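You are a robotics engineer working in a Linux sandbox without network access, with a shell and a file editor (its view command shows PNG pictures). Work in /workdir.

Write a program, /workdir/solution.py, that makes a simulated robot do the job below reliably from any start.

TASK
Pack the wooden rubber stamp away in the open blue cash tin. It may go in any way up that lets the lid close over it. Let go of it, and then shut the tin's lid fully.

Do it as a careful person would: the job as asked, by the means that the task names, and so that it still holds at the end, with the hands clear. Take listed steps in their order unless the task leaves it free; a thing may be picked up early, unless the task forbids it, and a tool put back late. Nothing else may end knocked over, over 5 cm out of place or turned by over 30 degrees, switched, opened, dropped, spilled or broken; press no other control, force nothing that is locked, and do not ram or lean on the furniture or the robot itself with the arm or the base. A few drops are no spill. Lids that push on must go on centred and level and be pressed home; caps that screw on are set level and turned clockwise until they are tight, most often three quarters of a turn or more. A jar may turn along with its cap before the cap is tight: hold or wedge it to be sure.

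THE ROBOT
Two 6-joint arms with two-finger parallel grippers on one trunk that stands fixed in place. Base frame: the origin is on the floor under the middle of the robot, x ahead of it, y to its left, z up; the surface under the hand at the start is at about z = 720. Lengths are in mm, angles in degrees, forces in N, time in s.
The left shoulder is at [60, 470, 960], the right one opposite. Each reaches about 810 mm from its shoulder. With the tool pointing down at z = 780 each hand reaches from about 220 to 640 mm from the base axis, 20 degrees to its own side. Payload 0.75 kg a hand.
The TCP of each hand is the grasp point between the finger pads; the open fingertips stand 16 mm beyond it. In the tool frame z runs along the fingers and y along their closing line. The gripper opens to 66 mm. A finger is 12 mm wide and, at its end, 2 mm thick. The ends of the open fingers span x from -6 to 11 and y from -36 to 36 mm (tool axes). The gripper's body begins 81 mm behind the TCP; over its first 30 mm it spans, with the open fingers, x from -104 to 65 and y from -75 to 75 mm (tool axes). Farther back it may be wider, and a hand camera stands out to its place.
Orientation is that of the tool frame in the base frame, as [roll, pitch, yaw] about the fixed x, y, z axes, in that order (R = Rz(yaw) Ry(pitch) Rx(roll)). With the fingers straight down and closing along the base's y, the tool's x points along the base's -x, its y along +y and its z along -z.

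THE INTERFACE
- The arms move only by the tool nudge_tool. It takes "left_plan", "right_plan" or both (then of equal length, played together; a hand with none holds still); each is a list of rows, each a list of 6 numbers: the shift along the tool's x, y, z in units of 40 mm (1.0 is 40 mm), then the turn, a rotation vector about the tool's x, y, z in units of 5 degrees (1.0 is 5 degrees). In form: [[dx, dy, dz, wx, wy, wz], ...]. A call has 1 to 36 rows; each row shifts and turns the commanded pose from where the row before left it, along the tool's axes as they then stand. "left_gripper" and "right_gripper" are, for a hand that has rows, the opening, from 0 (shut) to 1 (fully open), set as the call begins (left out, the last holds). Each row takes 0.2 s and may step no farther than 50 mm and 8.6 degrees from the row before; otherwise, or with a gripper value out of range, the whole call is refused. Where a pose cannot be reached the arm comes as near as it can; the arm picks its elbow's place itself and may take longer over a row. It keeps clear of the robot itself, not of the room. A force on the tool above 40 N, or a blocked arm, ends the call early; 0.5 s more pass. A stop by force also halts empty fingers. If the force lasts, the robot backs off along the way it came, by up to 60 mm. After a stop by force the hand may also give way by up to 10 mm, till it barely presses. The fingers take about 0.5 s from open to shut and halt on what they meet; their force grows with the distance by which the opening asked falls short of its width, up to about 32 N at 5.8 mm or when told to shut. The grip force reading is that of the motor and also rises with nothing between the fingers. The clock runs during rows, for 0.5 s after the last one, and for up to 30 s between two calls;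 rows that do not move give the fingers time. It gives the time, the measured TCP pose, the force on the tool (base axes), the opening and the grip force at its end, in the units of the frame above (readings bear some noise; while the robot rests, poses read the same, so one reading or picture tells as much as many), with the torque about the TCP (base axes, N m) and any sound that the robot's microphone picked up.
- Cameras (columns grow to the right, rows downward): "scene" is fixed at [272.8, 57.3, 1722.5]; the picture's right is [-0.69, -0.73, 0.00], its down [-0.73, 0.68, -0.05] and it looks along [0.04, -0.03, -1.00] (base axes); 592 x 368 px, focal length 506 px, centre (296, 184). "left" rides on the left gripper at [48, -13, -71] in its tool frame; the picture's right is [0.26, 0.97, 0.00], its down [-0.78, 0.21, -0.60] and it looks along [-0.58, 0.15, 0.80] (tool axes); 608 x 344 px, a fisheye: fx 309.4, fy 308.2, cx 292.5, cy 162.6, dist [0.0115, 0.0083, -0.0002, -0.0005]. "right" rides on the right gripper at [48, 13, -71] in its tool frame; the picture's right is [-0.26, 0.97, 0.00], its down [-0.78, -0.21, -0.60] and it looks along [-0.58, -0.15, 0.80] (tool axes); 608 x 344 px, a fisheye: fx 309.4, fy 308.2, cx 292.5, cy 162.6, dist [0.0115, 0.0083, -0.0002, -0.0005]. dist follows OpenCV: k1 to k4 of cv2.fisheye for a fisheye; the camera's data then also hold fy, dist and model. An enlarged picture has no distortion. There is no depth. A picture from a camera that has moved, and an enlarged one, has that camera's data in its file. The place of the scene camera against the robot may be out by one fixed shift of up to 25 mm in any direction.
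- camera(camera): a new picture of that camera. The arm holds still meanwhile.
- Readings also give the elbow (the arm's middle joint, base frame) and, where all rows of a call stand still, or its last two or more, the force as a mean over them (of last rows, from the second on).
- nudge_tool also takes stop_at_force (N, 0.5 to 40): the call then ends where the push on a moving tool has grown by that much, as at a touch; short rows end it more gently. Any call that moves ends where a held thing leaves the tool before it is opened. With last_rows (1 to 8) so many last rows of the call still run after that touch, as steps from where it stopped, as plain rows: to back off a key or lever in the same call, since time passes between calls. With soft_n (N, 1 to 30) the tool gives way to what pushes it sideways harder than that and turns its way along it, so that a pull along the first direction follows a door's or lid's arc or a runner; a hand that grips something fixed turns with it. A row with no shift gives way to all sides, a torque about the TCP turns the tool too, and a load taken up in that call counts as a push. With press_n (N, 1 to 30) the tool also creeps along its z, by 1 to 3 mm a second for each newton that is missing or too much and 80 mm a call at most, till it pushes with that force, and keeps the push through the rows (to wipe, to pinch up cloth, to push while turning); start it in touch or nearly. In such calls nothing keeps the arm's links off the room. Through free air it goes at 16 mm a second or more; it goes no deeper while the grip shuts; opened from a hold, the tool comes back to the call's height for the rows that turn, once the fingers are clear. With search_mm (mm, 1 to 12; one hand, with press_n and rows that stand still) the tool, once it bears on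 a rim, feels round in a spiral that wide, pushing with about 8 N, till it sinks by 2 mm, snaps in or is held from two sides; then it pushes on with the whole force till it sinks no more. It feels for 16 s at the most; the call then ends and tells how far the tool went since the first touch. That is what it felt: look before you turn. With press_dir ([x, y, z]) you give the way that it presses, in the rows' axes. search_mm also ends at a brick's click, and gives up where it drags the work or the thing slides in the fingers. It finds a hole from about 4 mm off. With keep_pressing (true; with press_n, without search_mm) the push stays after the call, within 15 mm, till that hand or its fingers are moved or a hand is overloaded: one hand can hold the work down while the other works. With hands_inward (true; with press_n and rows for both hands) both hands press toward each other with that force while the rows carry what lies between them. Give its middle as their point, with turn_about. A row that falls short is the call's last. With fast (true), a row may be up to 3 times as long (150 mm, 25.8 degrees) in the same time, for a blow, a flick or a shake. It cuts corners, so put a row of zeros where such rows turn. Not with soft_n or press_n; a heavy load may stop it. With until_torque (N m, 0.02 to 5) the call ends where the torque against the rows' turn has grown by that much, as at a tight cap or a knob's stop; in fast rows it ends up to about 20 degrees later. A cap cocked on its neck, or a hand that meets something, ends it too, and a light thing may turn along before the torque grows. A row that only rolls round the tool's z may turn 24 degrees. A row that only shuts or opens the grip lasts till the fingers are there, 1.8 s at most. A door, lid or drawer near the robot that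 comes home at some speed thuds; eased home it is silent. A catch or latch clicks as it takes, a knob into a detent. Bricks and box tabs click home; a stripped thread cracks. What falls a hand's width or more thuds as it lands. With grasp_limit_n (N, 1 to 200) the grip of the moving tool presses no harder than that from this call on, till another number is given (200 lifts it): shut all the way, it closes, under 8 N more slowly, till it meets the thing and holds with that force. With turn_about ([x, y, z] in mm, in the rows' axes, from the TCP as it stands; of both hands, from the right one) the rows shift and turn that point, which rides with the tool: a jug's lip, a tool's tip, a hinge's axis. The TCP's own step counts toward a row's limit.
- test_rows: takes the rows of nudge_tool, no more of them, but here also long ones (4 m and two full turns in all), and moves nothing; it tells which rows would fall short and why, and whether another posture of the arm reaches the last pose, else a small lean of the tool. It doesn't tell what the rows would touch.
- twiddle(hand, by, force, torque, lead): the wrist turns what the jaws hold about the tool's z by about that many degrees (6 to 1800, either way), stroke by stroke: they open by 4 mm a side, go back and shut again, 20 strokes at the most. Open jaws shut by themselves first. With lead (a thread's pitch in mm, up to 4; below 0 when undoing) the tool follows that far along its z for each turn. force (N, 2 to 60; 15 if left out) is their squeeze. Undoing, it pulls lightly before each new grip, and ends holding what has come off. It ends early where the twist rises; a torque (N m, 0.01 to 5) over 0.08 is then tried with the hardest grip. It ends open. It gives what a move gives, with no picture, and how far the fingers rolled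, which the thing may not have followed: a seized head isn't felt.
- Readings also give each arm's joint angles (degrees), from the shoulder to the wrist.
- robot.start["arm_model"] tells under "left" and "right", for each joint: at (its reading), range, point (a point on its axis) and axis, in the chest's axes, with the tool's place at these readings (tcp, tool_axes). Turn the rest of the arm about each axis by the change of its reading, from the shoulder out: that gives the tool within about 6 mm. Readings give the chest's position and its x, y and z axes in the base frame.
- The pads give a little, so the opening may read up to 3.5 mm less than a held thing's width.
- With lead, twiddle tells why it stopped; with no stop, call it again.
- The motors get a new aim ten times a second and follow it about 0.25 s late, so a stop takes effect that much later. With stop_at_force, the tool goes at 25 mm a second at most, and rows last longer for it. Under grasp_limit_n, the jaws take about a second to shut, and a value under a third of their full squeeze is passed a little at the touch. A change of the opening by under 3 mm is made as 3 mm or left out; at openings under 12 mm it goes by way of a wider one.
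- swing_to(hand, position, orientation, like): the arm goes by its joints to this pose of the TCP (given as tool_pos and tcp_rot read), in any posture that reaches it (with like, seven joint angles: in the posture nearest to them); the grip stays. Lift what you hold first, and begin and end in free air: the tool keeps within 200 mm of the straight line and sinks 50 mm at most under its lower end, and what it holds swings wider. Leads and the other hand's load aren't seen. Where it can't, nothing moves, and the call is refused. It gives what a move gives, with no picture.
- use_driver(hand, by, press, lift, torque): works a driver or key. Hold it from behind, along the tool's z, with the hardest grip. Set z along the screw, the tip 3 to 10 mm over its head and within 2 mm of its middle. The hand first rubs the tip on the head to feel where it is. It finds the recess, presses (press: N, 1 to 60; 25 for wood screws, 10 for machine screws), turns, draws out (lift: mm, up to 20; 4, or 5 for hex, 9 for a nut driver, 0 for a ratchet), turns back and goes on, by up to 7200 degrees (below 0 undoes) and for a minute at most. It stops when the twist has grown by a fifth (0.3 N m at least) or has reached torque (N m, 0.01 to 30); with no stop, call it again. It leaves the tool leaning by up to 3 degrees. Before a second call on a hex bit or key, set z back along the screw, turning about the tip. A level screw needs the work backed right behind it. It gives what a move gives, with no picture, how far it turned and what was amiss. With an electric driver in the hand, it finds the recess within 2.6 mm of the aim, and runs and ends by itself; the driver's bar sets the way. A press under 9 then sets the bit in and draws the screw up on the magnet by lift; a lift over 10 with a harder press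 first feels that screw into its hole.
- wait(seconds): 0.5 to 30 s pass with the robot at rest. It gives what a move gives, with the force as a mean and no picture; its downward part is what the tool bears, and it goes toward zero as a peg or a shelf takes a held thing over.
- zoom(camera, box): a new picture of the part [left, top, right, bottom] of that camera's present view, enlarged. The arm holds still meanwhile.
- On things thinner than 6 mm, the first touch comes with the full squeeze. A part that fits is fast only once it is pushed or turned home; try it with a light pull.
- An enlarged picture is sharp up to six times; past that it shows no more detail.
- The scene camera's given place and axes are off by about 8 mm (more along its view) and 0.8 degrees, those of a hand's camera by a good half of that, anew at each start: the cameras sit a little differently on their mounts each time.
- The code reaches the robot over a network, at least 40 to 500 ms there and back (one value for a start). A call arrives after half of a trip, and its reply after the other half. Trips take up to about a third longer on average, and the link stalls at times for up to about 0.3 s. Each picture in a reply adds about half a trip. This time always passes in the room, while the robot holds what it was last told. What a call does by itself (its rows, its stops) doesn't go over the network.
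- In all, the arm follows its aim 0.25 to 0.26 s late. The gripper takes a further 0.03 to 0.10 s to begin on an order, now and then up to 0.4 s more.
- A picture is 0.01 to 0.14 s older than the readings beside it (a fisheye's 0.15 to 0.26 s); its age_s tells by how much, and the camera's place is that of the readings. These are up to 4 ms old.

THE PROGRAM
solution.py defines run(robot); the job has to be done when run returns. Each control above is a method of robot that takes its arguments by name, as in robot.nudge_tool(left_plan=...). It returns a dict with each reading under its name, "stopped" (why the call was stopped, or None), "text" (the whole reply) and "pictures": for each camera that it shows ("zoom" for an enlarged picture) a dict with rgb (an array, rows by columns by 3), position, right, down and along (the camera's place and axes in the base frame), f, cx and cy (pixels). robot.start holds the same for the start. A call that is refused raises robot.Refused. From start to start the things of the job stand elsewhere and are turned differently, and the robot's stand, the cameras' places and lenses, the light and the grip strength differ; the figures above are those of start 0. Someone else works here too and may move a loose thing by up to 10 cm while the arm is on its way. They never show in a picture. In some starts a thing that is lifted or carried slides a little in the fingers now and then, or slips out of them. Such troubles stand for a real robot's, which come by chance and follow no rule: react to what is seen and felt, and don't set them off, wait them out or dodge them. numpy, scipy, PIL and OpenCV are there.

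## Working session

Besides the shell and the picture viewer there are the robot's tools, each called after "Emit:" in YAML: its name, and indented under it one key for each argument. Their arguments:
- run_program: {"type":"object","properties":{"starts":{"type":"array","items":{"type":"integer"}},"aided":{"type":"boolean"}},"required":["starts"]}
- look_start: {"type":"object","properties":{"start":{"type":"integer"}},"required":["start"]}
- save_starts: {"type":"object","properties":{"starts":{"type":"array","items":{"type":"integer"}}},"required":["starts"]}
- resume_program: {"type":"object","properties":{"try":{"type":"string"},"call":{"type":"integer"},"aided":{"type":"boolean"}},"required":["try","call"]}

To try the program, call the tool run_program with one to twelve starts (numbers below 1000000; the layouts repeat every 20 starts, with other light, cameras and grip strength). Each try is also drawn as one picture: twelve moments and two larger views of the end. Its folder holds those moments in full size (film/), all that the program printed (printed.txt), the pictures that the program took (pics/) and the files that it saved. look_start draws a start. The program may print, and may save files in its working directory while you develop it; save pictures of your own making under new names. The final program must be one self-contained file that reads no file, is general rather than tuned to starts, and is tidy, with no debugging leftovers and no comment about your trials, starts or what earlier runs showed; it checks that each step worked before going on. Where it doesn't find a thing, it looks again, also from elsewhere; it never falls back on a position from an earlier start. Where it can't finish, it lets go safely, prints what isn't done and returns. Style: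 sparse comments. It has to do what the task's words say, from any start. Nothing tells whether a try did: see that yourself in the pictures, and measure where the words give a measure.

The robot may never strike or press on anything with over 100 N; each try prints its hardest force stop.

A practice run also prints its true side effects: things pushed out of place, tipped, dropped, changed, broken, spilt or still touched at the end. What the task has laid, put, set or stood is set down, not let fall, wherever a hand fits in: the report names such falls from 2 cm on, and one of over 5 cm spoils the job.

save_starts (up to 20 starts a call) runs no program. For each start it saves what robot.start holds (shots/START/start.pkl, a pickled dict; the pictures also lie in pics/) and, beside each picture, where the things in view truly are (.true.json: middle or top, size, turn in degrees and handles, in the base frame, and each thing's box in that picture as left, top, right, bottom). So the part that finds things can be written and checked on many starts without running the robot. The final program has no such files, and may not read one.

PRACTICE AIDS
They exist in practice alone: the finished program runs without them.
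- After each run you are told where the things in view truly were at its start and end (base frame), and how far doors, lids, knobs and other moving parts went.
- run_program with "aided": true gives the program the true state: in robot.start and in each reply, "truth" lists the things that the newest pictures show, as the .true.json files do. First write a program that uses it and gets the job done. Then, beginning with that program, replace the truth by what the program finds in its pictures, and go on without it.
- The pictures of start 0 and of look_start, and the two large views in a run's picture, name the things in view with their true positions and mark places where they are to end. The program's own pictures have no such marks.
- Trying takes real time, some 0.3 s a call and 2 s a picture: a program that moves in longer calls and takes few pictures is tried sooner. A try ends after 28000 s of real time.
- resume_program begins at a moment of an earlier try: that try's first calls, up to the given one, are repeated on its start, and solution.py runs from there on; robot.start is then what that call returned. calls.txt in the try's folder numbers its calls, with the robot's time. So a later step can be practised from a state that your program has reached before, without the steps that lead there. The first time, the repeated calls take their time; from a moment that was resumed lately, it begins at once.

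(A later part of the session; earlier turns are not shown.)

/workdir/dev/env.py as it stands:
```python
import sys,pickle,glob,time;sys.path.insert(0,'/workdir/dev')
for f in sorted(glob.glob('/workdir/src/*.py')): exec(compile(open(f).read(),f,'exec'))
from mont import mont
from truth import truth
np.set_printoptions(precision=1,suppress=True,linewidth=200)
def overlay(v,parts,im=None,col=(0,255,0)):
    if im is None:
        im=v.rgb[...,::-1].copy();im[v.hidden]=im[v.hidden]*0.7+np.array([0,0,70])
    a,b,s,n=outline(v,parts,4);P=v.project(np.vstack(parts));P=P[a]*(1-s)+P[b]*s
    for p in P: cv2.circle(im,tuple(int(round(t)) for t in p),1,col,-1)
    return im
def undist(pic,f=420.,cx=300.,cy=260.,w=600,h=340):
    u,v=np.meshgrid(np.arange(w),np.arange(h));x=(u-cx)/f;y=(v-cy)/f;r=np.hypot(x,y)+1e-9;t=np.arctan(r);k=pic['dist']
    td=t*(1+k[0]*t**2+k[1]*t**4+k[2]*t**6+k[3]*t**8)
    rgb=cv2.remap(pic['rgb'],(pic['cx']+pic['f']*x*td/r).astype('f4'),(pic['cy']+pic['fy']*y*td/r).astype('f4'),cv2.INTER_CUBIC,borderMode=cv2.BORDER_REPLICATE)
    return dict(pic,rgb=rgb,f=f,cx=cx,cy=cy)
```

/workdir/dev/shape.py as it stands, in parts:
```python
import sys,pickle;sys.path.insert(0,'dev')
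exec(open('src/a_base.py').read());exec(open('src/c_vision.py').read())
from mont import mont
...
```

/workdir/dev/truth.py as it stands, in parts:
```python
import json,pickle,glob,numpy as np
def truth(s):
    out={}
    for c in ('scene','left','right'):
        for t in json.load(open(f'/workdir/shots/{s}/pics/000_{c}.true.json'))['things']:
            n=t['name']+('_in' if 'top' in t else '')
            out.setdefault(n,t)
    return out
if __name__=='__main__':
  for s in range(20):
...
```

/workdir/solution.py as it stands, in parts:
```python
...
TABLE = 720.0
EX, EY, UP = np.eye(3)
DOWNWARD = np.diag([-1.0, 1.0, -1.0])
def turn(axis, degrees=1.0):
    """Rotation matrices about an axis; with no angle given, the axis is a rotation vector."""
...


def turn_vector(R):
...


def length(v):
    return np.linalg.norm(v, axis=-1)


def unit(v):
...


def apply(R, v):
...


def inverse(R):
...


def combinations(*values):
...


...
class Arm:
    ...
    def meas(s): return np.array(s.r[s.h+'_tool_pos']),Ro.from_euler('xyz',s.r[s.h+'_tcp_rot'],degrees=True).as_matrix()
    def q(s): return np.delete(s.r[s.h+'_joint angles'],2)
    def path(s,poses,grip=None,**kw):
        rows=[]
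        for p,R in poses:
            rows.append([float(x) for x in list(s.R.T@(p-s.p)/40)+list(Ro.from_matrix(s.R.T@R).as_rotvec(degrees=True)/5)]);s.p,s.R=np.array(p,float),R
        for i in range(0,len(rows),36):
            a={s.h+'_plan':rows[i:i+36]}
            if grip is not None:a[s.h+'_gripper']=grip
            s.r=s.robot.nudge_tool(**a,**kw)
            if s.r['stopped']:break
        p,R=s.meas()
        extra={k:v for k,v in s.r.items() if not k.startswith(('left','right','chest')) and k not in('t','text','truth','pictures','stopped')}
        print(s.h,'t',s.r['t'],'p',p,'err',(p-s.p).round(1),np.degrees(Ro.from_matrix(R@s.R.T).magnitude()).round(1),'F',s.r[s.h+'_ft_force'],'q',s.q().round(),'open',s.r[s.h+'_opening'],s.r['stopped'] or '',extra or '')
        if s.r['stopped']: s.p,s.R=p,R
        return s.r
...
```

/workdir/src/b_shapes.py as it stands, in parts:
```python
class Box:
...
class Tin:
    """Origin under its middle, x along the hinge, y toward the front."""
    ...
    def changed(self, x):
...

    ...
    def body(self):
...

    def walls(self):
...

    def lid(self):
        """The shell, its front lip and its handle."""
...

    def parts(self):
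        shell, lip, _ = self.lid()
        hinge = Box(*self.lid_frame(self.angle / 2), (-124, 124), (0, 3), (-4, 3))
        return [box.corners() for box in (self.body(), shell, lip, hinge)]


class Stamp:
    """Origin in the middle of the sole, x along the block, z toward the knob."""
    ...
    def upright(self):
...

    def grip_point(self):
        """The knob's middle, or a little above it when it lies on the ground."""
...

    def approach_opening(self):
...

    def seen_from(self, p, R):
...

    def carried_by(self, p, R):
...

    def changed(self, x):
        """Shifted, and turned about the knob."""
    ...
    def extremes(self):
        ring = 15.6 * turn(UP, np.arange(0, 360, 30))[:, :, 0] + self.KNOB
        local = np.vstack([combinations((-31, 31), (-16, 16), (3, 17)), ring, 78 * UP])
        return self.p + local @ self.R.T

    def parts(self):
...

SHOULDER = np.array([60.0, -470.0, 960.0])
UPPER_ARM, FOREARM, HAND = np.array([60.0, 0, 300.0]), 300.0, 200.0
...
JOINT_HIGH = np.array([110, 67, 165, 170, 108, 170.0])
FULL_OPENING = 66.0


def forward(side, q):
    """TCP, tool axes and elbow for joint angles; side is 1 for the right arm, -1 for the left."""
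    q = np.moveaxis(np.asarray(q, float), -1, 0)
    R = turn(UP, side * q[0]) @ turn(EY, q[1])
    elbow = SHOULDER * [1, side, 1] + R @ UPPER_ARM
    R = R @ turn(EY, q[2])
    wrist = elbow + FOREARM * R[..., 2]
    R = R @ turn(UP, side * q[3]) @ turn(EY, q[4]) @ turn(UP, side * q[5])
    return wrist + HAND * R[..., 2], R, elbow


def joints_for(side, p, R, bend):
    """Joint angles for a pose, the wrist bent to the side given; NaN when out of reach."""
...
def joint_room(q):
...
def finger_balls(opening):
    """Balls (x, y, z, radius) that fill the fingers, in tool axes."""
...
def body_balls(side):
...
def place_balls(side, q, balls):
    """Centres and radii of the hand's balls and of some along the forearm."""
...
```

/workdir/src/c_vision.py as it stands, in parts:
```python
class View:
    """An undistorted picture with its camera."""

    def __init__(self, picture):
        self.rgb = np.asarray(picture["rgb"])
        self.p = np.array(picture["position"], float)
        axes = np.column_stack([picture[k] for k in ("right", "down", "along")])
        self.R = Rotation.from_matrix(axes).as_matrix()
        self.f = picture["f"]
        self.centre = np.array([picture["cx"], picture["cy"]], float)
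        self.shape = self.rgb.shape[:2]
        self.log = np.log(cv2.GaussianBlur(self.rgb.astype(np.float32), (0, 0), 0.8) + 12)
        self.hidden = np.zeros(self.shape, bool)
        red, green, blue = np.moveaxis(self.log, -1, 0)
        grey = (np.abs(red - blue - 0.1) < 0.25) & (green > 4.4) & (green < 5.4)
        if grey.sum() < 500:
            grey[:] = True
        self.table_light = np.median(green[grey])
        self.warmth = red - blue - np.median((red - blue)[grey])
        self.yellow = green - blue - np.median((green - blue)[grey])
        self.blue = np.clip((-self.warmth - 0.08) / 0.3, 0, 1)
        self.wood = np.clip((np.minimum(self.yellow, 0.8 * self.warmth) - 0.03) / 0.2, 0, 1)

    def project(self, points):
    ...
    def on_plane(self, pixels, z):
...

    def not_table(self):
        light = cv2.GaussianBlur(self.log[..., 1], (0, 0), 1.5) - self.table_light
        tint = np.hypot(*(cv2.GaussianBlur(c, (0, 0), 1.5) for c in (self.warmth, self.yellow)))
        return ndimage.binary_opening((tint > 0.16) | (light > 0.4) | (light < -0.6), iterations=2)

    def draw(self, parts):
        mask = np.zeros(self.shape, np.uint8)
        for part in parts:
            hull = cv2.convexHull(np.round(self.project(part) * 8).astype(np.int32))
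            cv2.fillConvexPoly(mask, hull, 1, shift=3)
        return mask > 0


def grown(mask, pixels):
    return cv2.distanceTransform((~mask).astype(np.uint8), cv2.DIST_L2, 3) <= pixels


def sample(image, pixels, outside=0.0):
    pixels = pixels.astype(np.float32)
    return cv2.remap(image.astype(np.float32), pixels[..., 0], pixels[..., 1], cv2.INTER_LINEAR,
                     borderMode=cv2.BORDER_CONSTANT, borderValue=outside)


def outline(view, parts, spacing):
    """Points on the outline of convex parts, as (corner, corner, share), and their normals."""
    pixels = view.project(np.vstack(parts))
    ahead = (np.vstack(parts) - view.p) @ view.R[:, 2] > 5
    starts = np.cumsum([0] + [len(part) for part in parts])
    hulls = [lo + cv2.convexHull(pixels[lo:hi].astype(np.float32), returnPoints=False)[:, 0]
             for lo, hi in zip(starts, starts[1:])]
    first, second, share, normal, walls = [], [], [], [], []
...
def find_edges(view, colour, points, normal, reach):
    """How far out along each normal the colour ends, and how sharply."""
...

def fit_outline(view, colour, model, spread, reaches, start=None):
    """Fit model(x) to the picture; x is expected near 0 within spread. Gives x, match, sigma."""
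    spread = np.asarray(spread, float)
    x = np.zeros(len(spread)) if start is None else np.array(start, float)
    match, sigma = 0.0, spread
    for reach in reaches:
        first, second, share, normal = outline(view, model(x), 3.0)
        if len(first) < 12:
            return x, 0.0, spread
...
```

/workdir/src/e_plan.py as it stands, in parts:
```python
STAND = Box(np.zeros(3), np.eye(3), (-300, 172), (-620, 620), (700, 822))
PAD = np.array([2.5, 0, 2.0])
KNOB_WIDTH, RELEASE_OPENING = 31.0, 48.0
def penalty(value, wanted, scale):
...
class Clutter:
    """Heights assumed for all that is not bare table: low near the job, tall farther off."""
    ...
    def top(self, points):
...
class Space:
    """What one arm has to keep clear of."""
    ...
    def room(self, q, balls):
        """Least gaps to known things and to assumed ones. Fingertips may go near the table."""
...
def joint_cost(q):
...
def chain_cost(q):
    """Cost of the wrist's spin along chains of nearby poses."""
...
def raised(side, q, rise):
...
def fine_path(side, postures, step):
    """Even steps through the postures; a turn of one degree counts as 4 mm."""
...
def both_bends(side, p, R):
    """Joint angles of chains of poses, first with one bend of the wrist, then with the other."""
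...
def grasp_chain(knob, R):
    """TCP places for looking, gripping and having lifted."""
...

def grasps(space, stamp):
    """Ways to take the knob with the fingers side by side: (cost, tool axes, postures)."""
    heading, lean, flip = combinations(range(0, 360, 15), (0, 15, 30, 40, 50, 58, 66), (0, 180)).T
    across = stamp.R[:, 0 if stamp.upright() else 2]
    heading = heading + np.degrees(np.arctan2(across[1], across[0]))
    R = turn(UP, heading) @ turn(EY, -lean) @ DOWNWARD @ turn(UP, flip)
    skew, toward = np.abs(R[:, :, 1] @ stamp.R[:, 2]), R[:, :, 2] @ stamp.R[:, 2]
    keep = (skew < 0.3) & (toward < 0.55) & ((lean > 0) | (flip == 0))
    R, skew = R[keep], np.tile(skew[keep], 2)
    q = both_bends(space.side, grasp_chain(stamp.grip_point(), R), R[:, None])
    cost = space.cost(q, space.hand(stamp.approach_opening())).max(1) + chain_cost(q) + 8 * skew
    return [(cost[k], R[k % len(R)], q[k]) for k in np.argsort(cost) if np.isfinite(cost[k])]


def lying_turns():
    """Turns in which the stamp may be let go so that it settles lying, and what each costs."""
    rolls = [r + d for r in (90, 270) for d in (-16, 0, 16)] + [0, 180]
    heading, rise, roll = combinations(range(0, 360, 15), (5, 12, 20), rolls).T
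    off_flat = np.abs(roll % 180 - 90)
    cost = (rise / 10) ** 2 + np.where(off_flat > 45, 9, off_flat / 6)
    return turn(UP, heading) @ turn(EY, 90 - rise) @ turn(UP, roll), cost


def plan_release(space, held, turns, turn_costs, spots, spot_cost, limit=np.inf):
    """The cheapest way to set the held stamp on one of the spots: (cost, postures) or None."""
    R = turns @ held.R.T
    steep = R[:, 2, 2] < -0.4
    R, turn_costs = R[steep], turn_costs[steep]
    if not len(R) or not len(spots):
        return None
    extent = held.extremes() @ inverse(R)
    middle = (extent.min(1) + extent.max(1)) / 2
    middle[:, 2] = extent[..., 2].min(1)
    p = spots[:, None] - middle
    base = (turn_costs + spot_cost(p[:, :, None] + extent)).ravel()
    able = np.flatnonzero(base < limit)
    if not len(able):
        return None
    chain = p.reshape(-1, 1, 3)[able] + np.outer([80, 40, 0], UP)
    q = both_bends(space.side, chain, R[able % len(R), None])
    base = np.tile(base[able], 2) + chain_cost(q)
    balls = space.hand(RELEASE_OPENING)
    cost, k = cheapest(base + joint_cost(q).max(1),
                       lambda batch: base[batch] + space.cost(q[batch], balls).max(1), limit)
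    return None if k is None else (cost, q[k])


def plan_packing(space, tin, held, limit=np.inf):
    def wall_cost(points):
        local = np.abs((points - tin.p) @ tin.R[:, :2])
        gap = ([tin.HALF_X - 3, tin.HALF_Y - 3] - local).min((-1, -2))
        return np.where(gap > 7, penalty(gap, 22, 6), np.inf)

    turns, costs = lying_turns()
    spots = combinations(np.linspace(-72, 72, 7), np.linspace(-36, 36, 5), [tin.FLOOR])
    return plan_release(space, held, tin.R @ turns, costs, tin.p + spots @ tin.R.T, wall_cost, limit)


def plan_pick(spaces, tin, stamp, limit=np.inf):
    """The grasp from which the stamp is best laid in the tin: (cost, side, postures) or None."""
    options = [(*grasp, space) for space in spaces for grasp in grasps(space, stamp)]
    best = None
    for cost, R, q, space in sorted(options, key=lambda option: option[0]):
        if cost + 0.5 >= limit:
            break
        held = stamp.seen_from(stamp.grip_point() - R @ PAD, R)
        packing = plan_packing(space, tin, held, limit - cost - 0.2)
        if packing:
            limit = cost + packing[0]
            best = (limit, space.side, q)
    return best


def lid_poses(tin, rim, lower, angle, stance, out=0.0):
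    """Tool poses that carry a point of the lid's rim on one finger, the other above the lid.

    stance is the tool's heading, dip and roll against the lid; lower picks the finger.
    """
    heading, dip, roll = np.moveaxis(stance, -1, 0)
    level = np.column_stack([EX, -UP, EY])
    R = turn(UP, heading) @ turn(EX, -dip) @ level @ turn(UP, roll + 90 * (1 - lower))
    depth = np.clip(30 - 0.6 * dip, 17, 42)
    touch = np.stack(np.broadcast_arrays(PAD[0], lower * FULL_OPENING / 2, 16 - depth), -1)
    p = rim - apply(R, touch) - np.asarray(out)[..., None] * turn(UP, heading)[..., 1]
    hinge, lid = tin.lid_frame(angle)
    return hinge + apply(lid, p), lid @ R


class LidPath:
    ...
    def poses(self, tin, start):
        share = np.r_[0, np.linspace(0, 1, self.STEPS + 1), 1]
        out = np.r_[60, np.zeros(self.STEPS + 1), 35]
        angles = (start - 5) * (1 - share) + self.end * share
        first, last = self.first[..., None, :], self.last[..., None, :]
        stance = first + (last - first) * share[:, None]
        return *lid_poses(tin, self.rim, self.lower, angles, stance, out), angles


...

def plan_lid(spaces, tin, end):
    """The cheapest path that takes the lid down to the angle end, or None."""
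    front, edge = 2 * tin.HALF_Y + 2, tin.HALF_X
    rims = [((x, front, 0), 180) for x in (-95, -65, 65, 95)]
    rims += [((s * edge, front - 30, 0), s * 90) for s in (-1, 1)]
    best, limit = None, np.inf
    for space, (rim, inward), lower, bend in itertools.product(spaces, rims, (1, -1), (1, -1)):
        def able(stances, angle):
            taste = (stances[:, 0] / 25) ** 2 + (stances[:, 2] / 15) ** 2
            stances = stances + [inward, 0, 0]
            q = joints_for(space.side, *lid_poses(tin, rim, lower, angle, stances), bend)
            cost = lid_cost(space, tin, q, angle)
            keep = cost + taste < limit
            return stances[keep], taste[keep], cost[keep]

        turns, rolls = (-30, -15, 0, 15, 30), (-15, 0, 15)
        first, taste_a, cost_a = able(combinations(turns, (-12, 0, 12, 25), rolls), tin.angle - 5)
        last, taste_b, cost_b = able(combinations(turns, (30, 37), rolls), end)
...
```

```bash
cd /workdir; python3 - <<'E'
s=open('src/c_vision.py').read()
i=s.index('def fit_outline')
s=s[:i]+'''def fit_outline(view, colour, model, start, reaches):
    """Fit model(x) to the picture, x being a standard normal guess: (match, x, covariance)."""
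    x = np.array(start, float)
    prior = np.eye(len(x))
    for reach in reaches:
        first, second, share, normal = outline(view, model(x), 3.0)
        if len(first) < 12:
            return 0.0, x, prior

        def points(values):
            corners = view.project(np.vstack(model(values)))
            return corners[first] * (1 - share) + corners[second] * share

        now = points(x)
        gap, sharp, seen = find_edges(view, colour, now, normal, reach)
        J = np.column_stack([((points(x + 0.01 * e) - now) * normal).sum(1) / 0.01 for e in prior])
        step = np.zeros(len(x))
        for scale in (reach, reach / 2, reach / 4, reach / 4):
            weight = 0.2 * sharp / (1 + ((gap - J @ step) / max(scale, 1.2)) ** 2) ** 2
            H = J.T @ (J * weight[:, None]) + prior
            step = np.linalg.solve(H, J.T @ (weight * gap) - x)
        x = x + step
    good = seen & (sharp > 0.25) & (np.abs(gap - J @ step) < 2.5)
    return good.sum() / max(seen.sum(), 30), x, np.linalg.inv(H)


def best_fit(view, colour, model, size, enough, tries):
    """Fit from the expected pose, then from others around it until the match is enough."""
    best = fit_outline(view, colour, model, np.zeros(size), (12, 8, 5, 4))
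    rng = np.random.default_rng(0)
    for k in range(tries):
        if best[0] >= enough:
            break
        start = rng.normal(size=size) * min(k, 1)
        other = fit_outline(view, colour, model, start, (40, 28, 18, 12, 8, 5, 4))
        best = max(best, other, key=lambda fit: fit[0])
    return best


def blobs(mask, least, most):
    """Connected parts of a mask with an area in the range given, largest first."""
    _, labels, stats, _ = cv2.connectedComponentsWithStats(mask.astype(np.uint8))
    areas = stats[:, cv2.CC_STAT_AREA]
    return [ndimage.binary_fill_holes(labels == k) for k in np.argsort(-areas)
            if k and least <= areas[k] <= most]


def centroid(mask):
    m = cv2.moments(mask.astype(np.uint8), True)
    return np.array([m["m10"], m["m01"]]) / max(m["m00"], 1)


def overlap(view, parts, blob):
    drawn, blob = view.draw(parts) & ~view.hidden, blob & ~view.hidden
    return (drawn & blob).sum() / max((drawn | blob).sum(), 1)


def slide_onto(view, parts, blob):
    """The level shift that lays the parts over a blob, and how well they then cover it."""
    middle, goal = np.vstack(parts).mean(0), centroid(blob)
    shift = view.on_plane(goal, middle[2]) - middle
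    for _ in range(3):
        drawn = view.draw([part + shift for part in parts]) & ~view.hidden
        if drawn.any():
            shift += view.on_plane(goal, middle[2]) - view.on_plane(centroid(drawn), middle[2])
    return overlap(view, [part + shift for part in parts], blob), shift


def search_tin(view):
    """The tin, anywhere in the picture and at any turn, or None."""
    area = 4 * Tin.HALF_X * Tin.HALF_Y * view.scale() ** 2
    mask = ndimage.binary_opening((view.blue > 0.4) & ~view.hidden)
    guesses = []
    for blob in blobs(ndimage.binary_closing(mask, iterations=2), 0.2 * area, 6 * area)[:2]:
        for yaw, angle in itertools.product(range(0, 360, 10), (Tin.WIDE_OPEN, 0)):
            cover, shift = slide_onto(view, Tin((0, 0), yaw, angle).parts(), blob)
            guesses.append((cover, Tin(shift, yaw, angle), blob))
    best, found, spread = 0.5, None, np.array([20, 20, 8, 4, 20])
    for _, guess, blob in sorted(guesses, key=lambda g: -g[0])[:8]:
        def model(x):
            return [part + x[4] * spread[4] * UP for part in guess.changed(x * spread).parts()]

        match, x, _ = fit_outline(view, view.blue, model, np.zeros(5), (16, 12, 8, 5, 4, 3))
        score = match * overlap(view, model(x), blob)
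        if score > best:
            best, found = score, guess.changed(x * spread)
    return found


def wooden_blobs(view):
    """Blobs with the colour and roughly the size of the stamp."""
    scale = view.scale()
    hue = view.yellow / np.maximum(view.warmth, 0.01)
    mask = (view.wood > 0.45) & (hue > 0.4) & (hue < 0.8) & ~view.hidden
    mask &= view.log[..., 0] > view.table_light - 0.25
    mask = ndimage.binary_closing(mask, iterations=max(1, round(1.5 * scale)))
    return blobs(mask, 350 * scale ** 2, 6000 * scale ** 2)


def search_stamp(view, blob, tin):
    """The stamp that shows as this blob, standing or lying: (score, stamp)."""
    spot = view.on_plane(centroid(blob), TABLE + 25)
    ground = TABLE + (tin.FLOOR if tin.body().distance(spot) < 0 else 0)
    attitudes = [(np.eye(3), 180), (turn(EX, 90), 360), (turn(EY, 108), 360)]
    best = (0.0, None)
    for attitude, yaws in attitudes:
        guesses = []
        for yaw in range(0, yaws, 15):
            R = turn(UP, yaw) @ attitude
            p = (ground - Stamp(np.zeros(3), R).lowest()) * UP
            cover, shift = slide_onto(view, Stamp(p, R).parts(), blob)
            guesses.append((cover, Stamp(p + shift, R)))
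        spread = np.array([8, 8, 3, 1, 1, 10])
        for _, guess in sorted(guesses, key=lambda g: -g[0])[:3]:
            match, x, _ = fit_outline(view, view.wood, lambda x: guess.changed(x * spread).parts(),
                                      np.zeros(6), (14, 10, 7, 5, 4))
            stamp = guess.changed(x * spread)
            best = max(best, (match * overlap(view, stamp.parts(), blob), stamp), key=lambda b: b[0])
    return best


def finger_parts(opening, sections=FINGER_SECTIONS):
    return [np.vstack([combinations(x, side * (opening / 2 + np.array(y)), [z])
                       for x, y, z in sections]) for side in (-1, 1)]


'''
s=s.replace('''    def __init__(self, picture):
''','''    def __init__(self, picture, side=0, joints=None):
        self.side, self.joints = side, joints
''').replace('''        self.f = picture["f"]
''','''        self.given = self.p, self.R
        self.f = picture["f"]
''').replace('''"""An undistorted picture with its camera."""''','''"""An undistorted picture with its camera; side is the hand's, or 0 for the scene camera."""''')
s=s.replace('''    def not_table(self):''','''    def scale(self):
        """Pixels per mm on the table under the camera."""
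        return self.f / (self.p[2] - TABLE - 30)

    def not_table(self):''')
s=s.replace('''        return mask > 0

''','''        return mask > 0

    def hide_balls(self, centres, radii):
        shell = unit(combinations(*[(-1, 0, 1)] * 3))
        ahead = (centres - self.p) @ self.R[:, 2] > radii
        self.hidden |= self.draw(centres[ahead, None] + radii[ahead, None, None] * shell)

    def hide_before(self, boxes, point):
        """Hide what the boxes cover of a thing at this point."""
        rays = self.rays(np.moveaxis(np.indices(self.shape)[::-1], 0, -1))
        depth = (point - self.p) @ self.R[:, 2]
        covered = np.zeros(self.shape, bool)
        for box in boxes:
            origin, local = (self.p - box.centre) @ box.R, rays @ box.R + 1e-9
            a, b = (-box.half - origin) / local, (box.half - origin) / local
            enter, leave = np.minimum(a, b).max(-1), np.maximum(a, b).min(-1)
            covered |= (enter < leave) & (enter > 0) & (enter < depth)
        self.hidden |= grown(grown(covered, 6 * self.f / depth) & (self.blue > 0.2), 2)

''')
open('src/c_vision.py','w').write(s)

s=open('src/b_shapes.py').read()
s=s.replace('''FULL_OPENING = 66.0
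''','''FULL_OPENING = 66.0
# Spans in x and in y (from the gripping face) at some z, in tool axes.
FINGER_SECTIONS = [((-1.2, 8.4), (0.4, 2), 16), ((-11.5, 14.7), (3, 14), -14),
                   ((-25, 28), (2, 26), -45), ((-20, 23), (2, 27), -66)]
''')
s=s.replace('''        local = np.vstack([combinations((-31, 31), (-16, 16), (3, 17)), ring, 78 * UP])
        return self.p + local @ self.R.T
''','''        block, sole = combinations((-31, 31), (-16, 16), (4, 17)), combinations((-28, 28), (-13, 13), [0])
        return self.p + np.vstack([block, sole, ring, 78 * UP]) @ self.R.T

    def lowest(self):
        return self.extremes()[:, 2].min()
''')
s=s.replace('''    def parts(self):
        shell, lip''','''    def holds(self, stamp):
        """Whether the stamp is within the walls and low enough for the lid."""
        local = np.abs((stamp.extremes() - self.p) @ self.R).max(0)
        return bool((local < [self.HALF_X + 3, self.HALF_Y + 3, self.RIM + self.LID_DEPTH - 7]).all())

    def parts(self):
        shell, lip''')
open('src/b_shapes.py','w').write(s)

s=open('src/e_plan.py').read()
a=s.index('def grasps(');b=s.index('def lying_turns')
s=s[:a]+'''def grasp_turns(stamp):
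    """Tool axes that take the knob with the fingers side by side."""
    heading, lean, flip = combinations(range(0, 360, 15), (0, 15, 30, 40, 50, 58, 66), (0, 180)).T
    across = stamp.R[:, 0 if stamp.upright() else 2]
    heading = heading + np.degrees(np.arctan2(across[1], across[0]))
    R = turn(UP, heading) @ turn(EY, -lean) @ DOWNWARD @ turn(UP, flip)
    _, skew, toward = (stamp.R[:, 2] @ R).T
    return R[(np.abs(skew) < 0.3) & (toward < 0.55) & ((lean > 0) | (flip == 0))]


def grasp_costs(space, stamp, points, R):
    """Costs and postures of grasps at these points, with either bend of the wrist."""
    q = both_bends(space.side, grasp_chain(points, R), R[:, None])
    return space.cost(q, space.hand(stamp.approach_opening())).max(1) + chain_cost(q), q


def grasps(spaces, stamp):
    """All ways to take the stamp, best first: (cost, space, postures, stamp in the tool's axes)."""
    R, found = grasp_turns(stamp), []
    for space in spaces:
        costs, q = grasp_costs(space, stamp, stamp.grip_point(), R)
        for k in np.flatnonzero(np.isfinite(costs)):
            held = stamp.seen_from(*forward(space.side, q[k, 1])[:2])
            found.append((costs[k] + 8 * abs(held.R[1, 2]), space, q[k], held))
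    return sorted(found, key=lambda grasp: grasp[0])


'''+s[b:]
s=s.replace('spots, spot_cost, limit=np.inf):','spots, spot_cost, start, limit):')
s=s.replace('''    base = np.tile(base[able], 2) + chain_cost(q)
''','''    base = np.tile(base[able], 2) + chain_cost(q)
    if start is not None:
        base += np.nan_to_num(np.abs(q[:, 0] - start).max(1)) / 150
''')
s=s.replace('def plan_packing(space, tin, held, limit=np.inf):','def plan_packing(space, tin, held, start=None, limit=np.inf):')
s=s.replace('''    return plan_release(space, held, tin.R @ turns, costs, tin.p + spots @ tin.R.T, wall_cost, limit)
''','''    spots = tin.p + spots @ tin.R.T
    return plan_release(space, held, tin.R @ turns, costs, spots, wall_cost, start, limit)
''')
a=s.index('def plan_pick(');b=s.index('def lid_poses')
s=s[:a]+'''def plan_pick(spaces, stamp, plan_next, limit=np.inf):
    """The grasp that goes best with the release after it: (cost, side, postures) or None."""
    best = None
    for cost, space, q, held in grasps(spaces, stamp):
        if cost + 0.5 >= limit:
            break
        release = plan_next(space, held, q[-1], limit - cost - 0.2)
        if release:
            limit = cost + release[0]
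            best = (limit, space.side, q)
    return best


class Stopover:
    """Free spots on the table, rated by how well a hand could pack the stamp from there."""

    YAWS = turn(UP, np.arange(0, 360, 20))

    def __init__(self, spaces, tin, stamp):
        self.turns = self.YAWS @ stamp.R
        spots = combinations(range(260, 580, 40), range(-280, 281, 40), [TABLE])
        around = spots[:, None] + combinations((-35, 0, 35), (-35, 0, 35), [0])
        self.spots = spots[(spaces[0].clutter.top(around) <= TABLE).all(1) & self.clear(tin, spots)]
        self.costs = np.full((len(self.spots), len(self.YAWS)), np.inf)
        if not len(self.spots):
            return
        under = np.r_[stamp.middle[:2], stamp.lowest()]
        points = (self.spots[:, None] + self.YAWS @ (stamp.grip_point() - under)).reshape(-1, 3)
        turns = grasp_turns(stamp)
        square = np.abs(turns[:, :, 1] @ stamp.R[:, :2])
        for space, R in itertools.product(spaces, turns[square.max(1) > 0.99]):
            packing = plan_packing(space, tin, stamp.seen_from(stamp.grip_point() - R @ PAD, R),
                                   limit=min(self.costs.min() + 3, 20))
            if packing:
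                tiled = np.tile(self.YAWS @ R, (len(self.spots), 1, 1))
                costs = grasp_costs(space, stamp, points, tiled)[0].reshape(2, *self.costs.shape)
                self.costs = np.minimum(self.costs, packing[0] + costs.min(0))
        self.costs += length(self.spots - under)[:, None] / 150

    @staticmethod
    def clear(tin, spots):
        shell = tin.lid()[0]
        return (tin.body().distance(spots) > 75) & (shell.distance(spots + 180 * UP) > 90)

    def plan(self, space, tin, held, start, limit=np.inf):
        costs = np.where(self.clear(tin, self.spots)[:, None], self.costs, np.inf)
        return plan_release(space, held, self.turns, np.zeros(len(self.turns)), self.spots,
                            lambda points: costs, start, limit)


'''+s[b:]
s=s.replace('''        angles = (start - 5) * (1 - share) + self.end * share
''','''        angles = (start - 5) * (1 - share) + self.end * share
''').replace('def plan_lid(spaces, tin, end):\n    """The cheapest path that takes the lid down to the angle end, or None."""','def plan_lid(spaces, tin, gap):\n    """The cheapest path that bears the lid down until this gap is left at the finger, or None."""')
s=s.replace('''(1, -1), (1, -1)):
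        def able''','''(1, -1), (1, -1)):
        end = np.degrees(gap / rim[1])

        def able''')
open('src/e_plan.py','w').write(s)
E
cat > src/d_belief.py <<'E'
class Belief:
    """A Kalman filter over the arms' joint offsets, the cameras' mounts and the tin's pose."""

    JOINTS = {1: slice(0, 6), -1: slice(6, 12)}
    CAMERA = {1: slice(12, 18), -1: slice(18, 24), 0: slice(24, 30)}
    TIN = slice(30, 34)

    def __init__(self, mounts):
        self.mounts = mounts
        joints, hand_camera = [0.9, 0.9, 0.9, 2.8, 1.8, 1.8], [5, 4, 5, 0.5, 0.5, 0.5]
        spread = np.r_[joints * 2, hand_camera * 2, 18, 18, 20, 0.8, 0.8, 0.8, np.ones(4)]
        self.mean, self.cov = np.zeros(len(spread)), np.diag(spread ** 2)

    def tin(self, state=None):
        x, y, yaw, angle = (self.mean if state is None else state)[self.TIN]
        return Tin((x, y), yaw, angle)

    def assume(self, first, values, spreads):
        for k, (value, spread) in enumerate(zip(values, spreads), first):
            self.cov[k, :] = self.cov[:, k] = 0
            self.mean[k], self.cov[k, k] = value, spread ** 2

    def assume_tin(self, tin):
        self.assume(self.TIN.start, [*tin.p[:2], tin.yaw, tin.angle], [60, 60, 10, 4])

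    def assume_lid(self, angle, spread):
        self.assume(self.TIN.stop - 1, [angle], [spread])

    def offsets(self, side):
        return self.mean[self.JOINTS[side]]

    def tool(self, side, p, R, joints, state=None):
        """Where the tool truly is at these readings."""
        offsets = (self.mean if state is None else state)[self.JOINTS[side]]
        places, axes, _ = forward(side, [joints, joints + offsets])
        return p + places[1] - places[0], axes[1] @ axes[0].T @ R

    def tool_in(self, view, state=None):
        at, axes = self.mounts[view.side]
        R = view.given[1] @ axes.T
        return self.tool(view.side, view.given[0] - R @ at, R, view.joints, state)

    def camera(self, view, state=None):
        error = (self.mean if state is None else state)[self.CAMERA[view.side]]
        if not view.side:
            return view.given[0] + error[:3], turn(error[3:]) @ view.given[1]
        (at, axes), (p, R) = self.mounts[view.side], self.tool_in(view, state)
        return p + R @ (at + error[:3]), R @ turn(error[3:]) @ axes

    def aim(self, view):
        view.p, view.R = self.camera(view)

    def update(self, view, colour, pose, parts, needed, jitter):
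        """Match a thing, whose pose(state) is (p, R, extra), to a picture and learn from it."""
        self.aim(view)
        p, R, extra = pose(self.mean)

        def apparent(state):
            (eye, axes), (place, turned, other) = self.camera(view, state), pose(state)
            Q = view.R @ axes.T
            return np.r_[view.p + Q @ (place - eye) - p, turn_vector(Q @ turned @ R.T), other - extra]

        G = np.column_stack([apparent(self.mean + 0.01 * e) / 0.01 for e in np.eye(len(self.mean))])
        shake = G[:, self.CAMERA[view.side]] * np.repeat([jitter, jitter / 4], 3)
        S = G @ self.cov @ G.T + shake @ shake.T + 0.02 * np.eye(7)
        root = np.linalg.cholesky(S)

        def model(w):
            x = root @ w
            return [p + x[:3] + part @ (turn(x[3:6]) @ R).T for part in parts(extra + x[6])]

        match, w, cov = best_fit(view, colour, model, 7, needed + 0.12, 6)
        log("update", view.side, round(match, 2), "chi", round(w @ w, 1), root @ w)  # DEV
        show(view, model(w), "fit")  # DEV
        if match < needed or w @ w > 45:
            return False
        gain = self.cov @ G.T @ np.linalg.inv(root).T
        self.mean = self.mean + gain @ w
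        self.cov = self.cov - gain @ (np.eye(7) - cov) @ gain.T
        self.aim(view)
        return True

    def see_tin(self, view):
        def pose(state):
            tin = self.tin(state)
            return tin.p, tin.R, tin.angle

        def parts(angle):
            return [part - TABLE * UP for part in Tin((0, 0), 0, angle).parts()]

        return self.update(view, view.blue, pose, parts, 0.72, 1.2 if view.side else 0.3)

    def see_fingers(self, view, opening):
        """Learn where the hand's camera sits from the fingertips in its picture."""
        self.aim(view)
        p, R = self.tool_in(view)
        roots = [p + part @ R.T for part in finger_parts(opening, FINGER_SECTIONS[1:])]
        view.hidden = grown(view.draw(roots), 25)
        dark = np.clip((5.1 - view.log.max(2)) / 0.7, 0, 1) * (1 - view.blue ** 2)
        tips = finger_parts(opening, FINGER_SECTIONS[:2])
        return self.update(view, dark, lambda state: (*self.tool_in(view, state), 0.0),
                           lambda _: tips, 0.6, 0.5)


E
cat > src/f_job.py <<'E'
class Setback(Exception):
    """A step did not go as planned; look again and retry."""


class Arm:
    PARK = np.array([16.0, -34.0, 113.0, 0.0, 101.0, 16.0])

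    def __init__(self, robot, side, belief):
        self.robot, self.side, self.belief = robot, side, belief
        self.name = NAMES[side]
        self.reply = robot.start
        self.command = read_pose(self.reply, self.name)
        self.trim = np.zeros(3)
        self.held = None

    def joints(self):
        return np.delete(np.array(self.reply[self.name + "_joint angles"], float), 2)

    def posture(self):
        return self.joints() + self.belief.offsets(self.side)

    def pose(self):
        return self.belief.tool(self.side, *read_pose(self.reply, self.name), self.joints())

    def opening(self):
        return self.reply[self.name + "_opening"]

    def balls(self):
        hand = np.vstack([finger_balls(self.opening()), body_balls(self.side)])
        centres, radii = place_balls(self.side, self.posture(), hand)
        upper = np.linspace(SHOULDER * [1, self.side, 1], centres[-1], 8)
        return np.vstack([centres, upper]), np.r_[radii, np.full(8, 45.0)]

    def send(self, rows, **options):
        for k in range(0, len(rows), 36):
            try:
                self.reply = self.robot.nudge_tool(**{self.name + "_plan": rows[k:k + 36]}, **options)
            except self.robot.Refused as refusal:
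                self.command = read_pose(self.reply, self.name)
                raise Setback(f"a move was refused: {refusal}") from None
            log_move(self)  # DEV
            if self.reply["stopped"]:
                self.command, self.trim = read_pose(self.reply, self.name), np.zeros(3)
                raise Setback(f"the {self.name} arm stopped: {self.reply['stopped']}")

    def grip(self, opening):
        self.send([[0.0] * 6] * 4, **{self.name + "_gripper": float(opening / FULL_OPENING)})

    def follow(self, postures, step, trim):
        """Go through true postures in joint space, ending with this trim on the command."""
        path = fine_path(self.side, [self.posture(), *postures], step)
        path = np.vstack([path[0], 0.6 * path[0] + 0.4 * path[1], path[1:-1],
                          0.4 * path[-2] + 0.6 * path[-1], path[-1]])
        places, axes, _ = forward(self.side, path - self.belief.offsets(self.side))
        lead, twist = self.command[0] - places[0], turn_vector(self.command[1] @ axes[0].T)
        fade = np.clip(1 - np.arange(len(path)) / min(len(path) - 1, 6), 0, 1)
        places = places + trim + fade[:, None] * (lead - trim)
        axes = turn(twist, fade) @ axes
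        shifts = apply(inverse(axes[:-1]), np.diff(places, axis=0))
        turns = turn_vector(inverse(axes[:-1]) @ axes[1:])
        self.command, self.trim = (places[-1], axes[-1]), trim
        self.send(np.hstack([shifts / 40, turns / 5]).tolist() + [[0.0] * 6])

    def travel(self, space, goal):
        """Go to a posture, around whatever is in the way."""
        for _ in range(3):
            route = space.route(self.posture(), goal, space.hand(self.opening(), self.held))
            if route is None:
                raise Setback(f"there is no free way for the {self.name} arm")
            self.follow(route, 22.0 if self.held else 28.0, np.zeros(3))
            (p, R), (place, axes, _) = self.pose(), forward(self.side, goal)
            if length(p - place) < 22 and length(turn_vector(R @ axes.T)) < 4:
                return
            self.command = read_pose(self.reply, self.name)
        raise Setback(f"the {self.name} arm did not get where it was sent")

    def glide(self, places, axes, step=10.0):
        """Go through nearby true poses."""
        q, postures = self.posture(), []
        for p, R in zip(places, axes):
            options = [joints_for(self.side, p, R, bend) for bend in (1, -1)]
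            last, q = q, min(options, key=lambda option: np.abs(option - q).max())
            if not np.abs(q - last).max() < 70 or joint_room(q) < -5:
                raise Setback(f"the {self.name} arm cannot reach")
            postures.append(q)
        self.follow(postures, step, self.trim)

    def move(self, p, R, within=None, step=10.0):
        """Go straight to a pose; with a tolerance, trim away what the soft joints leave."""
        here, axes = self.pose()
        shares = np.linspace(0, 1, 2 + int(length(p - here) / 15))[1:]
        self.glide(here + np.outer(shares, p - here), turn(turn_vector(R @ axes.T), shares) @ axes, step)
        if within:
            self.settle(p, within)

    def settle(self, p, within):
        for _ in range(5):
            error = p - self.pose()[0]
            log("   settle", error)  # DEV
            if length(error) < within or length(self.trim + 0.8 * error) > 25:
                return
            (place, axes), shift = self.command, 0.8 * error
            self.command, self.trim = (place + shift, axes), self.trim + shift
            self.send([(axes.T @ shift / 40).tolist() + [0.0] * 3, [0.0] * 6])


class Job:
    WIDE, FINGERTIPS = (0.1, 0.0, 0.88, 0.58), (0.2, 0.06, 0.76, 0.62)

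    def __init__(self, robot):
        self.robot = robot
        mounts = {}
        for side, name in NAMES.items():
            (p, R), view = read_pose(robot.start, name), View(robot.start["pictures"][name])
            mounts[side] = R.T @ (view.p - p), R.T @ view.R
        self.belief = Belief(mounts)
        self.arms = {side: Arm(robot, side, self.belief) for side in NAMES}
        self.overview = View(robot.start["pictures"]["scene"])
        self.stamp = self.clutter = None
        self.calibrated = self.packed = self.shut = False

    # Looking

    def zoom(self, camera, box):
        return self.robot.zoom(camera=camera, box=[int(v) for v in box])["pictures"]["zoom"]

    def scene_view(self, points=None):
        """A picture from above, enlarged around the points if any are given."""
        if points is None:
            view = View(self.robot.camera(camera="scene")["pictures"]["scene"])
        else:
            self.belief.aim(self.overview)
            pixels, size = self.overview.project(points), np.array(self.overview.shape[::-1])
            low = np.clip(pixels.min(0) - 38, 0, size - 40)
            view = View(self.zoom("scene", [*low, *np.clip(pixels.max(0) + 38, low + 40, size)]))
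        self.belief.aim(view)
        for arm in self.arms.values():
            centres, radii = arm.balls()
            view.hide_balls(centres, radii + 10)
            if arm.held:
                view.hidden |= grown(view.draw(arm.held.carried_by(*arm.pose()).parts()), 8)
        return view

    def hand_view(self, arm, part=WIDE):
        height, width = self.robot.start["pictures"][arm.name]["rgb"].shape[:2]
        picture = self.zoom(arm.name, np.multiply(part, [width, height] * 2))
        view = View(picture, arm.side, arm.joints())
        self.belief.aim(view)
        p, R = self.belief.tool_in(view)
        view.hidden = grown(view.draw([p + f @ R.T for f in finger_parts(arm.opening())]), 6)
        view.hide_balls(*self.arms[-arm.side].balls())
        return view

    def see_tin(self, view):
        """Update the belief from a picture in which the stamp may cover part of the tin."""
        hidden = view.hidden
        stamps = [arm.held.carried_by(*arm.pose()) for arm in self.arms.values() if arm.held]
        for stamp in stamps + ([self.stamp] if self.stamp else []):
            view.hidden = view.hidden | grown(grown(view.draw(stamp.parts()), 20) & (view.blue < 0.2), 3)
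        seen = self.belief.see_tin(view)
        view.hidden = hidden
        return seen

    def find_tin(self):
        """Find the tin from above, where it was or wherever it is now."""
        if self.clutter and self.see_tin(self.scene_view(np.vstack(self.belief.tin().parts()))):
            return True
        guess = search_tin(self.scene_view())
        if guess is None:
            return False
        before = self.belief.mean.copy(), self.belief.cov.copy()
        self.belief.assume_tin(guess)
        if self.see_tin(self.scene_view(np.vstack(guess.parts()))):
            return True
        self.belief.mean, self.belief.cov = before
        return False

    def check_tin(self, view):
        """Whether the tin is still about where it was; the belief follows it if it is not."""
        before = np.vstack(self.belief.tin().parts())
        if not self.see_tin(view):
            if not self.find_tin():
                raise Setback("the tin is not where it was")
            self.see_tin(view)
        return length(np.vstack(self.belief.tin().parts()) - before).max() < 10

    def stamp_in(self, view):
        """The stamp, if this picture shows it; blobs seen from above are enlarged first."""
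        tin, best = self.belief.tin(), (0.5, None)
        found = [(view.on_plane(centroid(blob), TABLE + 30), blob) for blob in wooden_blobs(view)]
        found = [(spot, blob) for spot, blob in found if length(spot - tin.p) < 600]
        for spot, blob in sorted(found, key=lambda f: -view.log[..., 0][f[1]].mean())[:4]:
            close = view
            if not view.side:
                close = self.scene_view(spot[None])
                blob = min(wooden_blobs(close), default=None,
                           key=lambda b: length(centroid(b) - close.project(spot)))
            if blob is not None:
                close.hide_before(tin.walls() + tin.lid(), spot)
                best = max(best, search_stamp(close, blob, tin), key=lambda b: b[0])
                log("stamp?", spot, round(best[0], 2))  # DEV
                show(close, best[1].parts() if best[1] else [], "stamp")  # DEV
            if best[0] > 0.65:
                break
        return best[1]

    def find_stamp(self):
        """Look from above, then with the hands' cameras from several places."""
        stamp = self.stamp_in(self.overview)
        tin = self.belief.tin()
        behind = tin.p - 200 * tin.R[:, 1]
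        spots = [tin.p, behind, *combinations((330, 560), (-250, 0, 250), [TABLE])]
        for spot in spots:
            if stamp:
                break
            arm = self.arms[1 if spot[1] < 0 else -1]
            if self.go_and_face(arm, spot):
                stamp = self.stamp_in(self.hand_view(arm))
        return stamp

    def go_and_face(self, arm, spot, unlike=None):
        """Bring the hand's camera to a clear view of the spot from well above it."""
        self.park(self.arms[-arm.side])
        space = self.space(arm.side)
        heading, lean, roll, distance = combinations(range(0, 360, 30), (0, 15, 30, 45),
                                                     range(0, 360, 45), (220, 270)).T
        R = turn(UP, heading) @ turn(EY, -lean) @ DOWNWARD @ turn(UP, roll)
        p = spot + 50 * UP - distance[:, None] * R[..., 2] - 25 * R[..., 0]
        q = both_bends(arm.side, p, R)
        cost = joint_cost(q) + np.tile(lean, 2) / 30
        able = np.flatnonzero(np.isfinite(cost))
        if not len(able):
            return False
        q, (gap, over) = q[able], space.room(q[able], space.hand(FULL_OPENING))
        cost = cost[able] + penalty(gap, 70, 10) + penalty(over, 40, 15)
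        cost += np.abs(q - arm.posture()).max(1) / 60
        if unlike is not None:
            cost += penalty(np.abs(q - unlike)[:, 3:].sum(1), 150, 30)
        arm.travel(space, q[cost.argmin()])
        return True

    def calibrate(self):
        """Tie the arms and all cameras together by looking at the fingertips and at the tin."""
        for arm in self.arms.values():
            seen, last = 0, None
            for _ in range(4):
                if seen == 2 or not self.go_and_face(arm, self.belief.tin().p, last):
                    break
                self.belief.see_fingers(self.hand_view(arm, self.FINGERTIPS), arm.opening())
                view, last = self.hand_view(arm), arm.posture()
                seen += self.see_tin(view) or (self.find_tin() and self.see_tin(view))
            self.park(arm)
        self.calibrated = True

    def survey(self):
        """With both arms out of the way, find the tin, the stamp and what else is about."""
        for arm in sorted(self.arms.values(), key=lambda a: a.pose()[0][2]):
            self.park(arm)
        if not (self.find_tin() or self.find_tin_by_hand()):
            raise Setback("the tin was not found")
        self.overview = self.scene_view()
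        self.clutter = Clutter(self.overview, self.belief.tin(), self.stamp)
        if not self.calibrated:
            self.calibrate()
            return self.survey()
        tin = self.belief.tin()
        if tin.angle > 60:
            self.stamp = self.find_stamp()
            self.packed = bool(self.stamp) and tin.holds(self.stamp)
            if self.stamp is None:
                raise Setback("the stamp was not found")
            self.clutter = Clutter(self.overview, tin, self.stamp)
        log_state(self)  # DEV

    def find_tin_by_hand(self):
        for arm in self.arms.values():
            arm.follow([arm.PARK + [30, 25, -35, 0, -10, 0]], 28.0, np.zeros(3))
            view = self.hand_view(arm)
            arm.follow([arm.PARK], 28.0, np.zeros(3))
            guess = search_tin(view)
            if guess:
                self.belief.assume_tin(guess)
                if self.see_tin(view):
                    return True
        return False

    # Moving

    def space(self, side, with_tin=True, with_stamp=True):
        centres, radii = self.arms[-side].balls()
        spans = zip((centres - radii[:, None]).min(0), (centres + radii[:, None]).max(0))
        boxes, tin = [STAND, Box(np.zeros(3), np.eye(3), *spans)], self.belief.tin()
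        if not self.parked(self.arms[-side]):
            boxes.pop()
        if with_tin:
            boxes += tin.walls() + tin.lid()
        if with_stamp and self.stamp:
            boxes.append(self.stamp.box())
        return Space(side, boxes, self.clutter)

    @staticmethod
    def parked(arm):
        return np.abs(arm.posture() - arm.PARK).max() < 8

    def park(self, arm):
        if self.parked(arm):
            return
        if self.clutter:
            arm.travel(self.space(arm.side), arm.PARK)
        else:
            arm.follow([raised(arm.side, arm.posture(), 30), arm.PARK], 28.0, np.zeros(3))

    # The stamp

    def move_stamp(self):
        """Carry the stamp into the tin or, if that is awkward, to a better place to start from."""
        def packing(space, held, start, limit=np.inf):
            return plan_packing(space, self.belief.tin(), held, start, limit)

        def stopping(space, held, start, limit=np.inf):
            return stopover.plan(space, self.belief.tin(), held, start, limit)

        spaces = [self.space(side, with_stamp=False) for side in self.arms]
        pick, release = plan_pick(spaces, self.stamp, packing), packing
        if pick is None or pick[0] > 8:
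            stopover = Stopover(spaces, self.belief.tin(), self.stamp)
            other = plan_pick(spaces, self.stamp, stopping, pick[0] - 4 if pick else np.inf)
            if other:
                pick, release = other, stopping
        if pick is None:
            raise Setback("neither hand can bring the stamp to the tin")
        log("PLAN", release.__name__, pick[:2], pick[2][1])  # DEV
        arm = self.arms[pick[1]]
        self.park(self.arms[-arm.side])
        self.pick_up(arm, pick[2])
        self.set_down(arm, release)

    def refit_stamp(self, view, stamp, spread, tries):
        """The stamp as a hand's camera sees it, or None; spread maps guesses to its changes."""
        match, x, _ = best_fit(view, view.wood, lambda x: stamp.changed(spread @ x).parts(), 6, 0.75, tries)
        log("refit", round(match, 2), spread @ x)  # DEV
        show(view, stamp.changed(spread @ x).parts(), "refit")  # DEV
        return stamp.changed(spread @ x) if match > 0.5 else None

    def pick_up(self, arm, postures):
        if abs(arm.opening() - self.stamp.approach_opening()) > 3:
            arm.grip(self.stamp.approach_opening())
        R, planned = forward(arm.side, postures[1])[1], self.stamp
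        arm.travel(self.space(arm.side), postures[0])
        for short in (25, 0):
            view, tin = self.hand_view(arm), self.belief.tin()
            view.hide_before(tin.walls() + tin.lid(), self.stamp.middle)
            stamp = self.refit_stamp(view, self.stamp, np.diag([7, 7, 4, 1.5, 1.5, 6]), 4)
            if stamp is None or length(stamp.extremes() - planned.extremes()).max() > 25:
                self.stamp = stamp
                arm.move(grasp_chain(planned.grip_point(), R)[0] + 30 * UP, R)
                raise Setback("the stamp is not where it was")
            self.stamp = stamp
            _, grip, lifted = grasp_chain(stamp.grip_point(), R)
            arm.move(grip - short * R[:, 2], R, within=2.5 if short else 1.8)
        arm.grip(0)
        log("opening", arm.opening())  # DEV
        if abs(arm.opening() - KNOB_WIDTH + 1.5) > 5:
            self.let_go(arm, -40 * R[:, 2] + 20 * UP)
            raise Setback("the fingers did not get the knob")
        arm.held, self.stamp = self.stamp.seen_from(*arm.pose()), None
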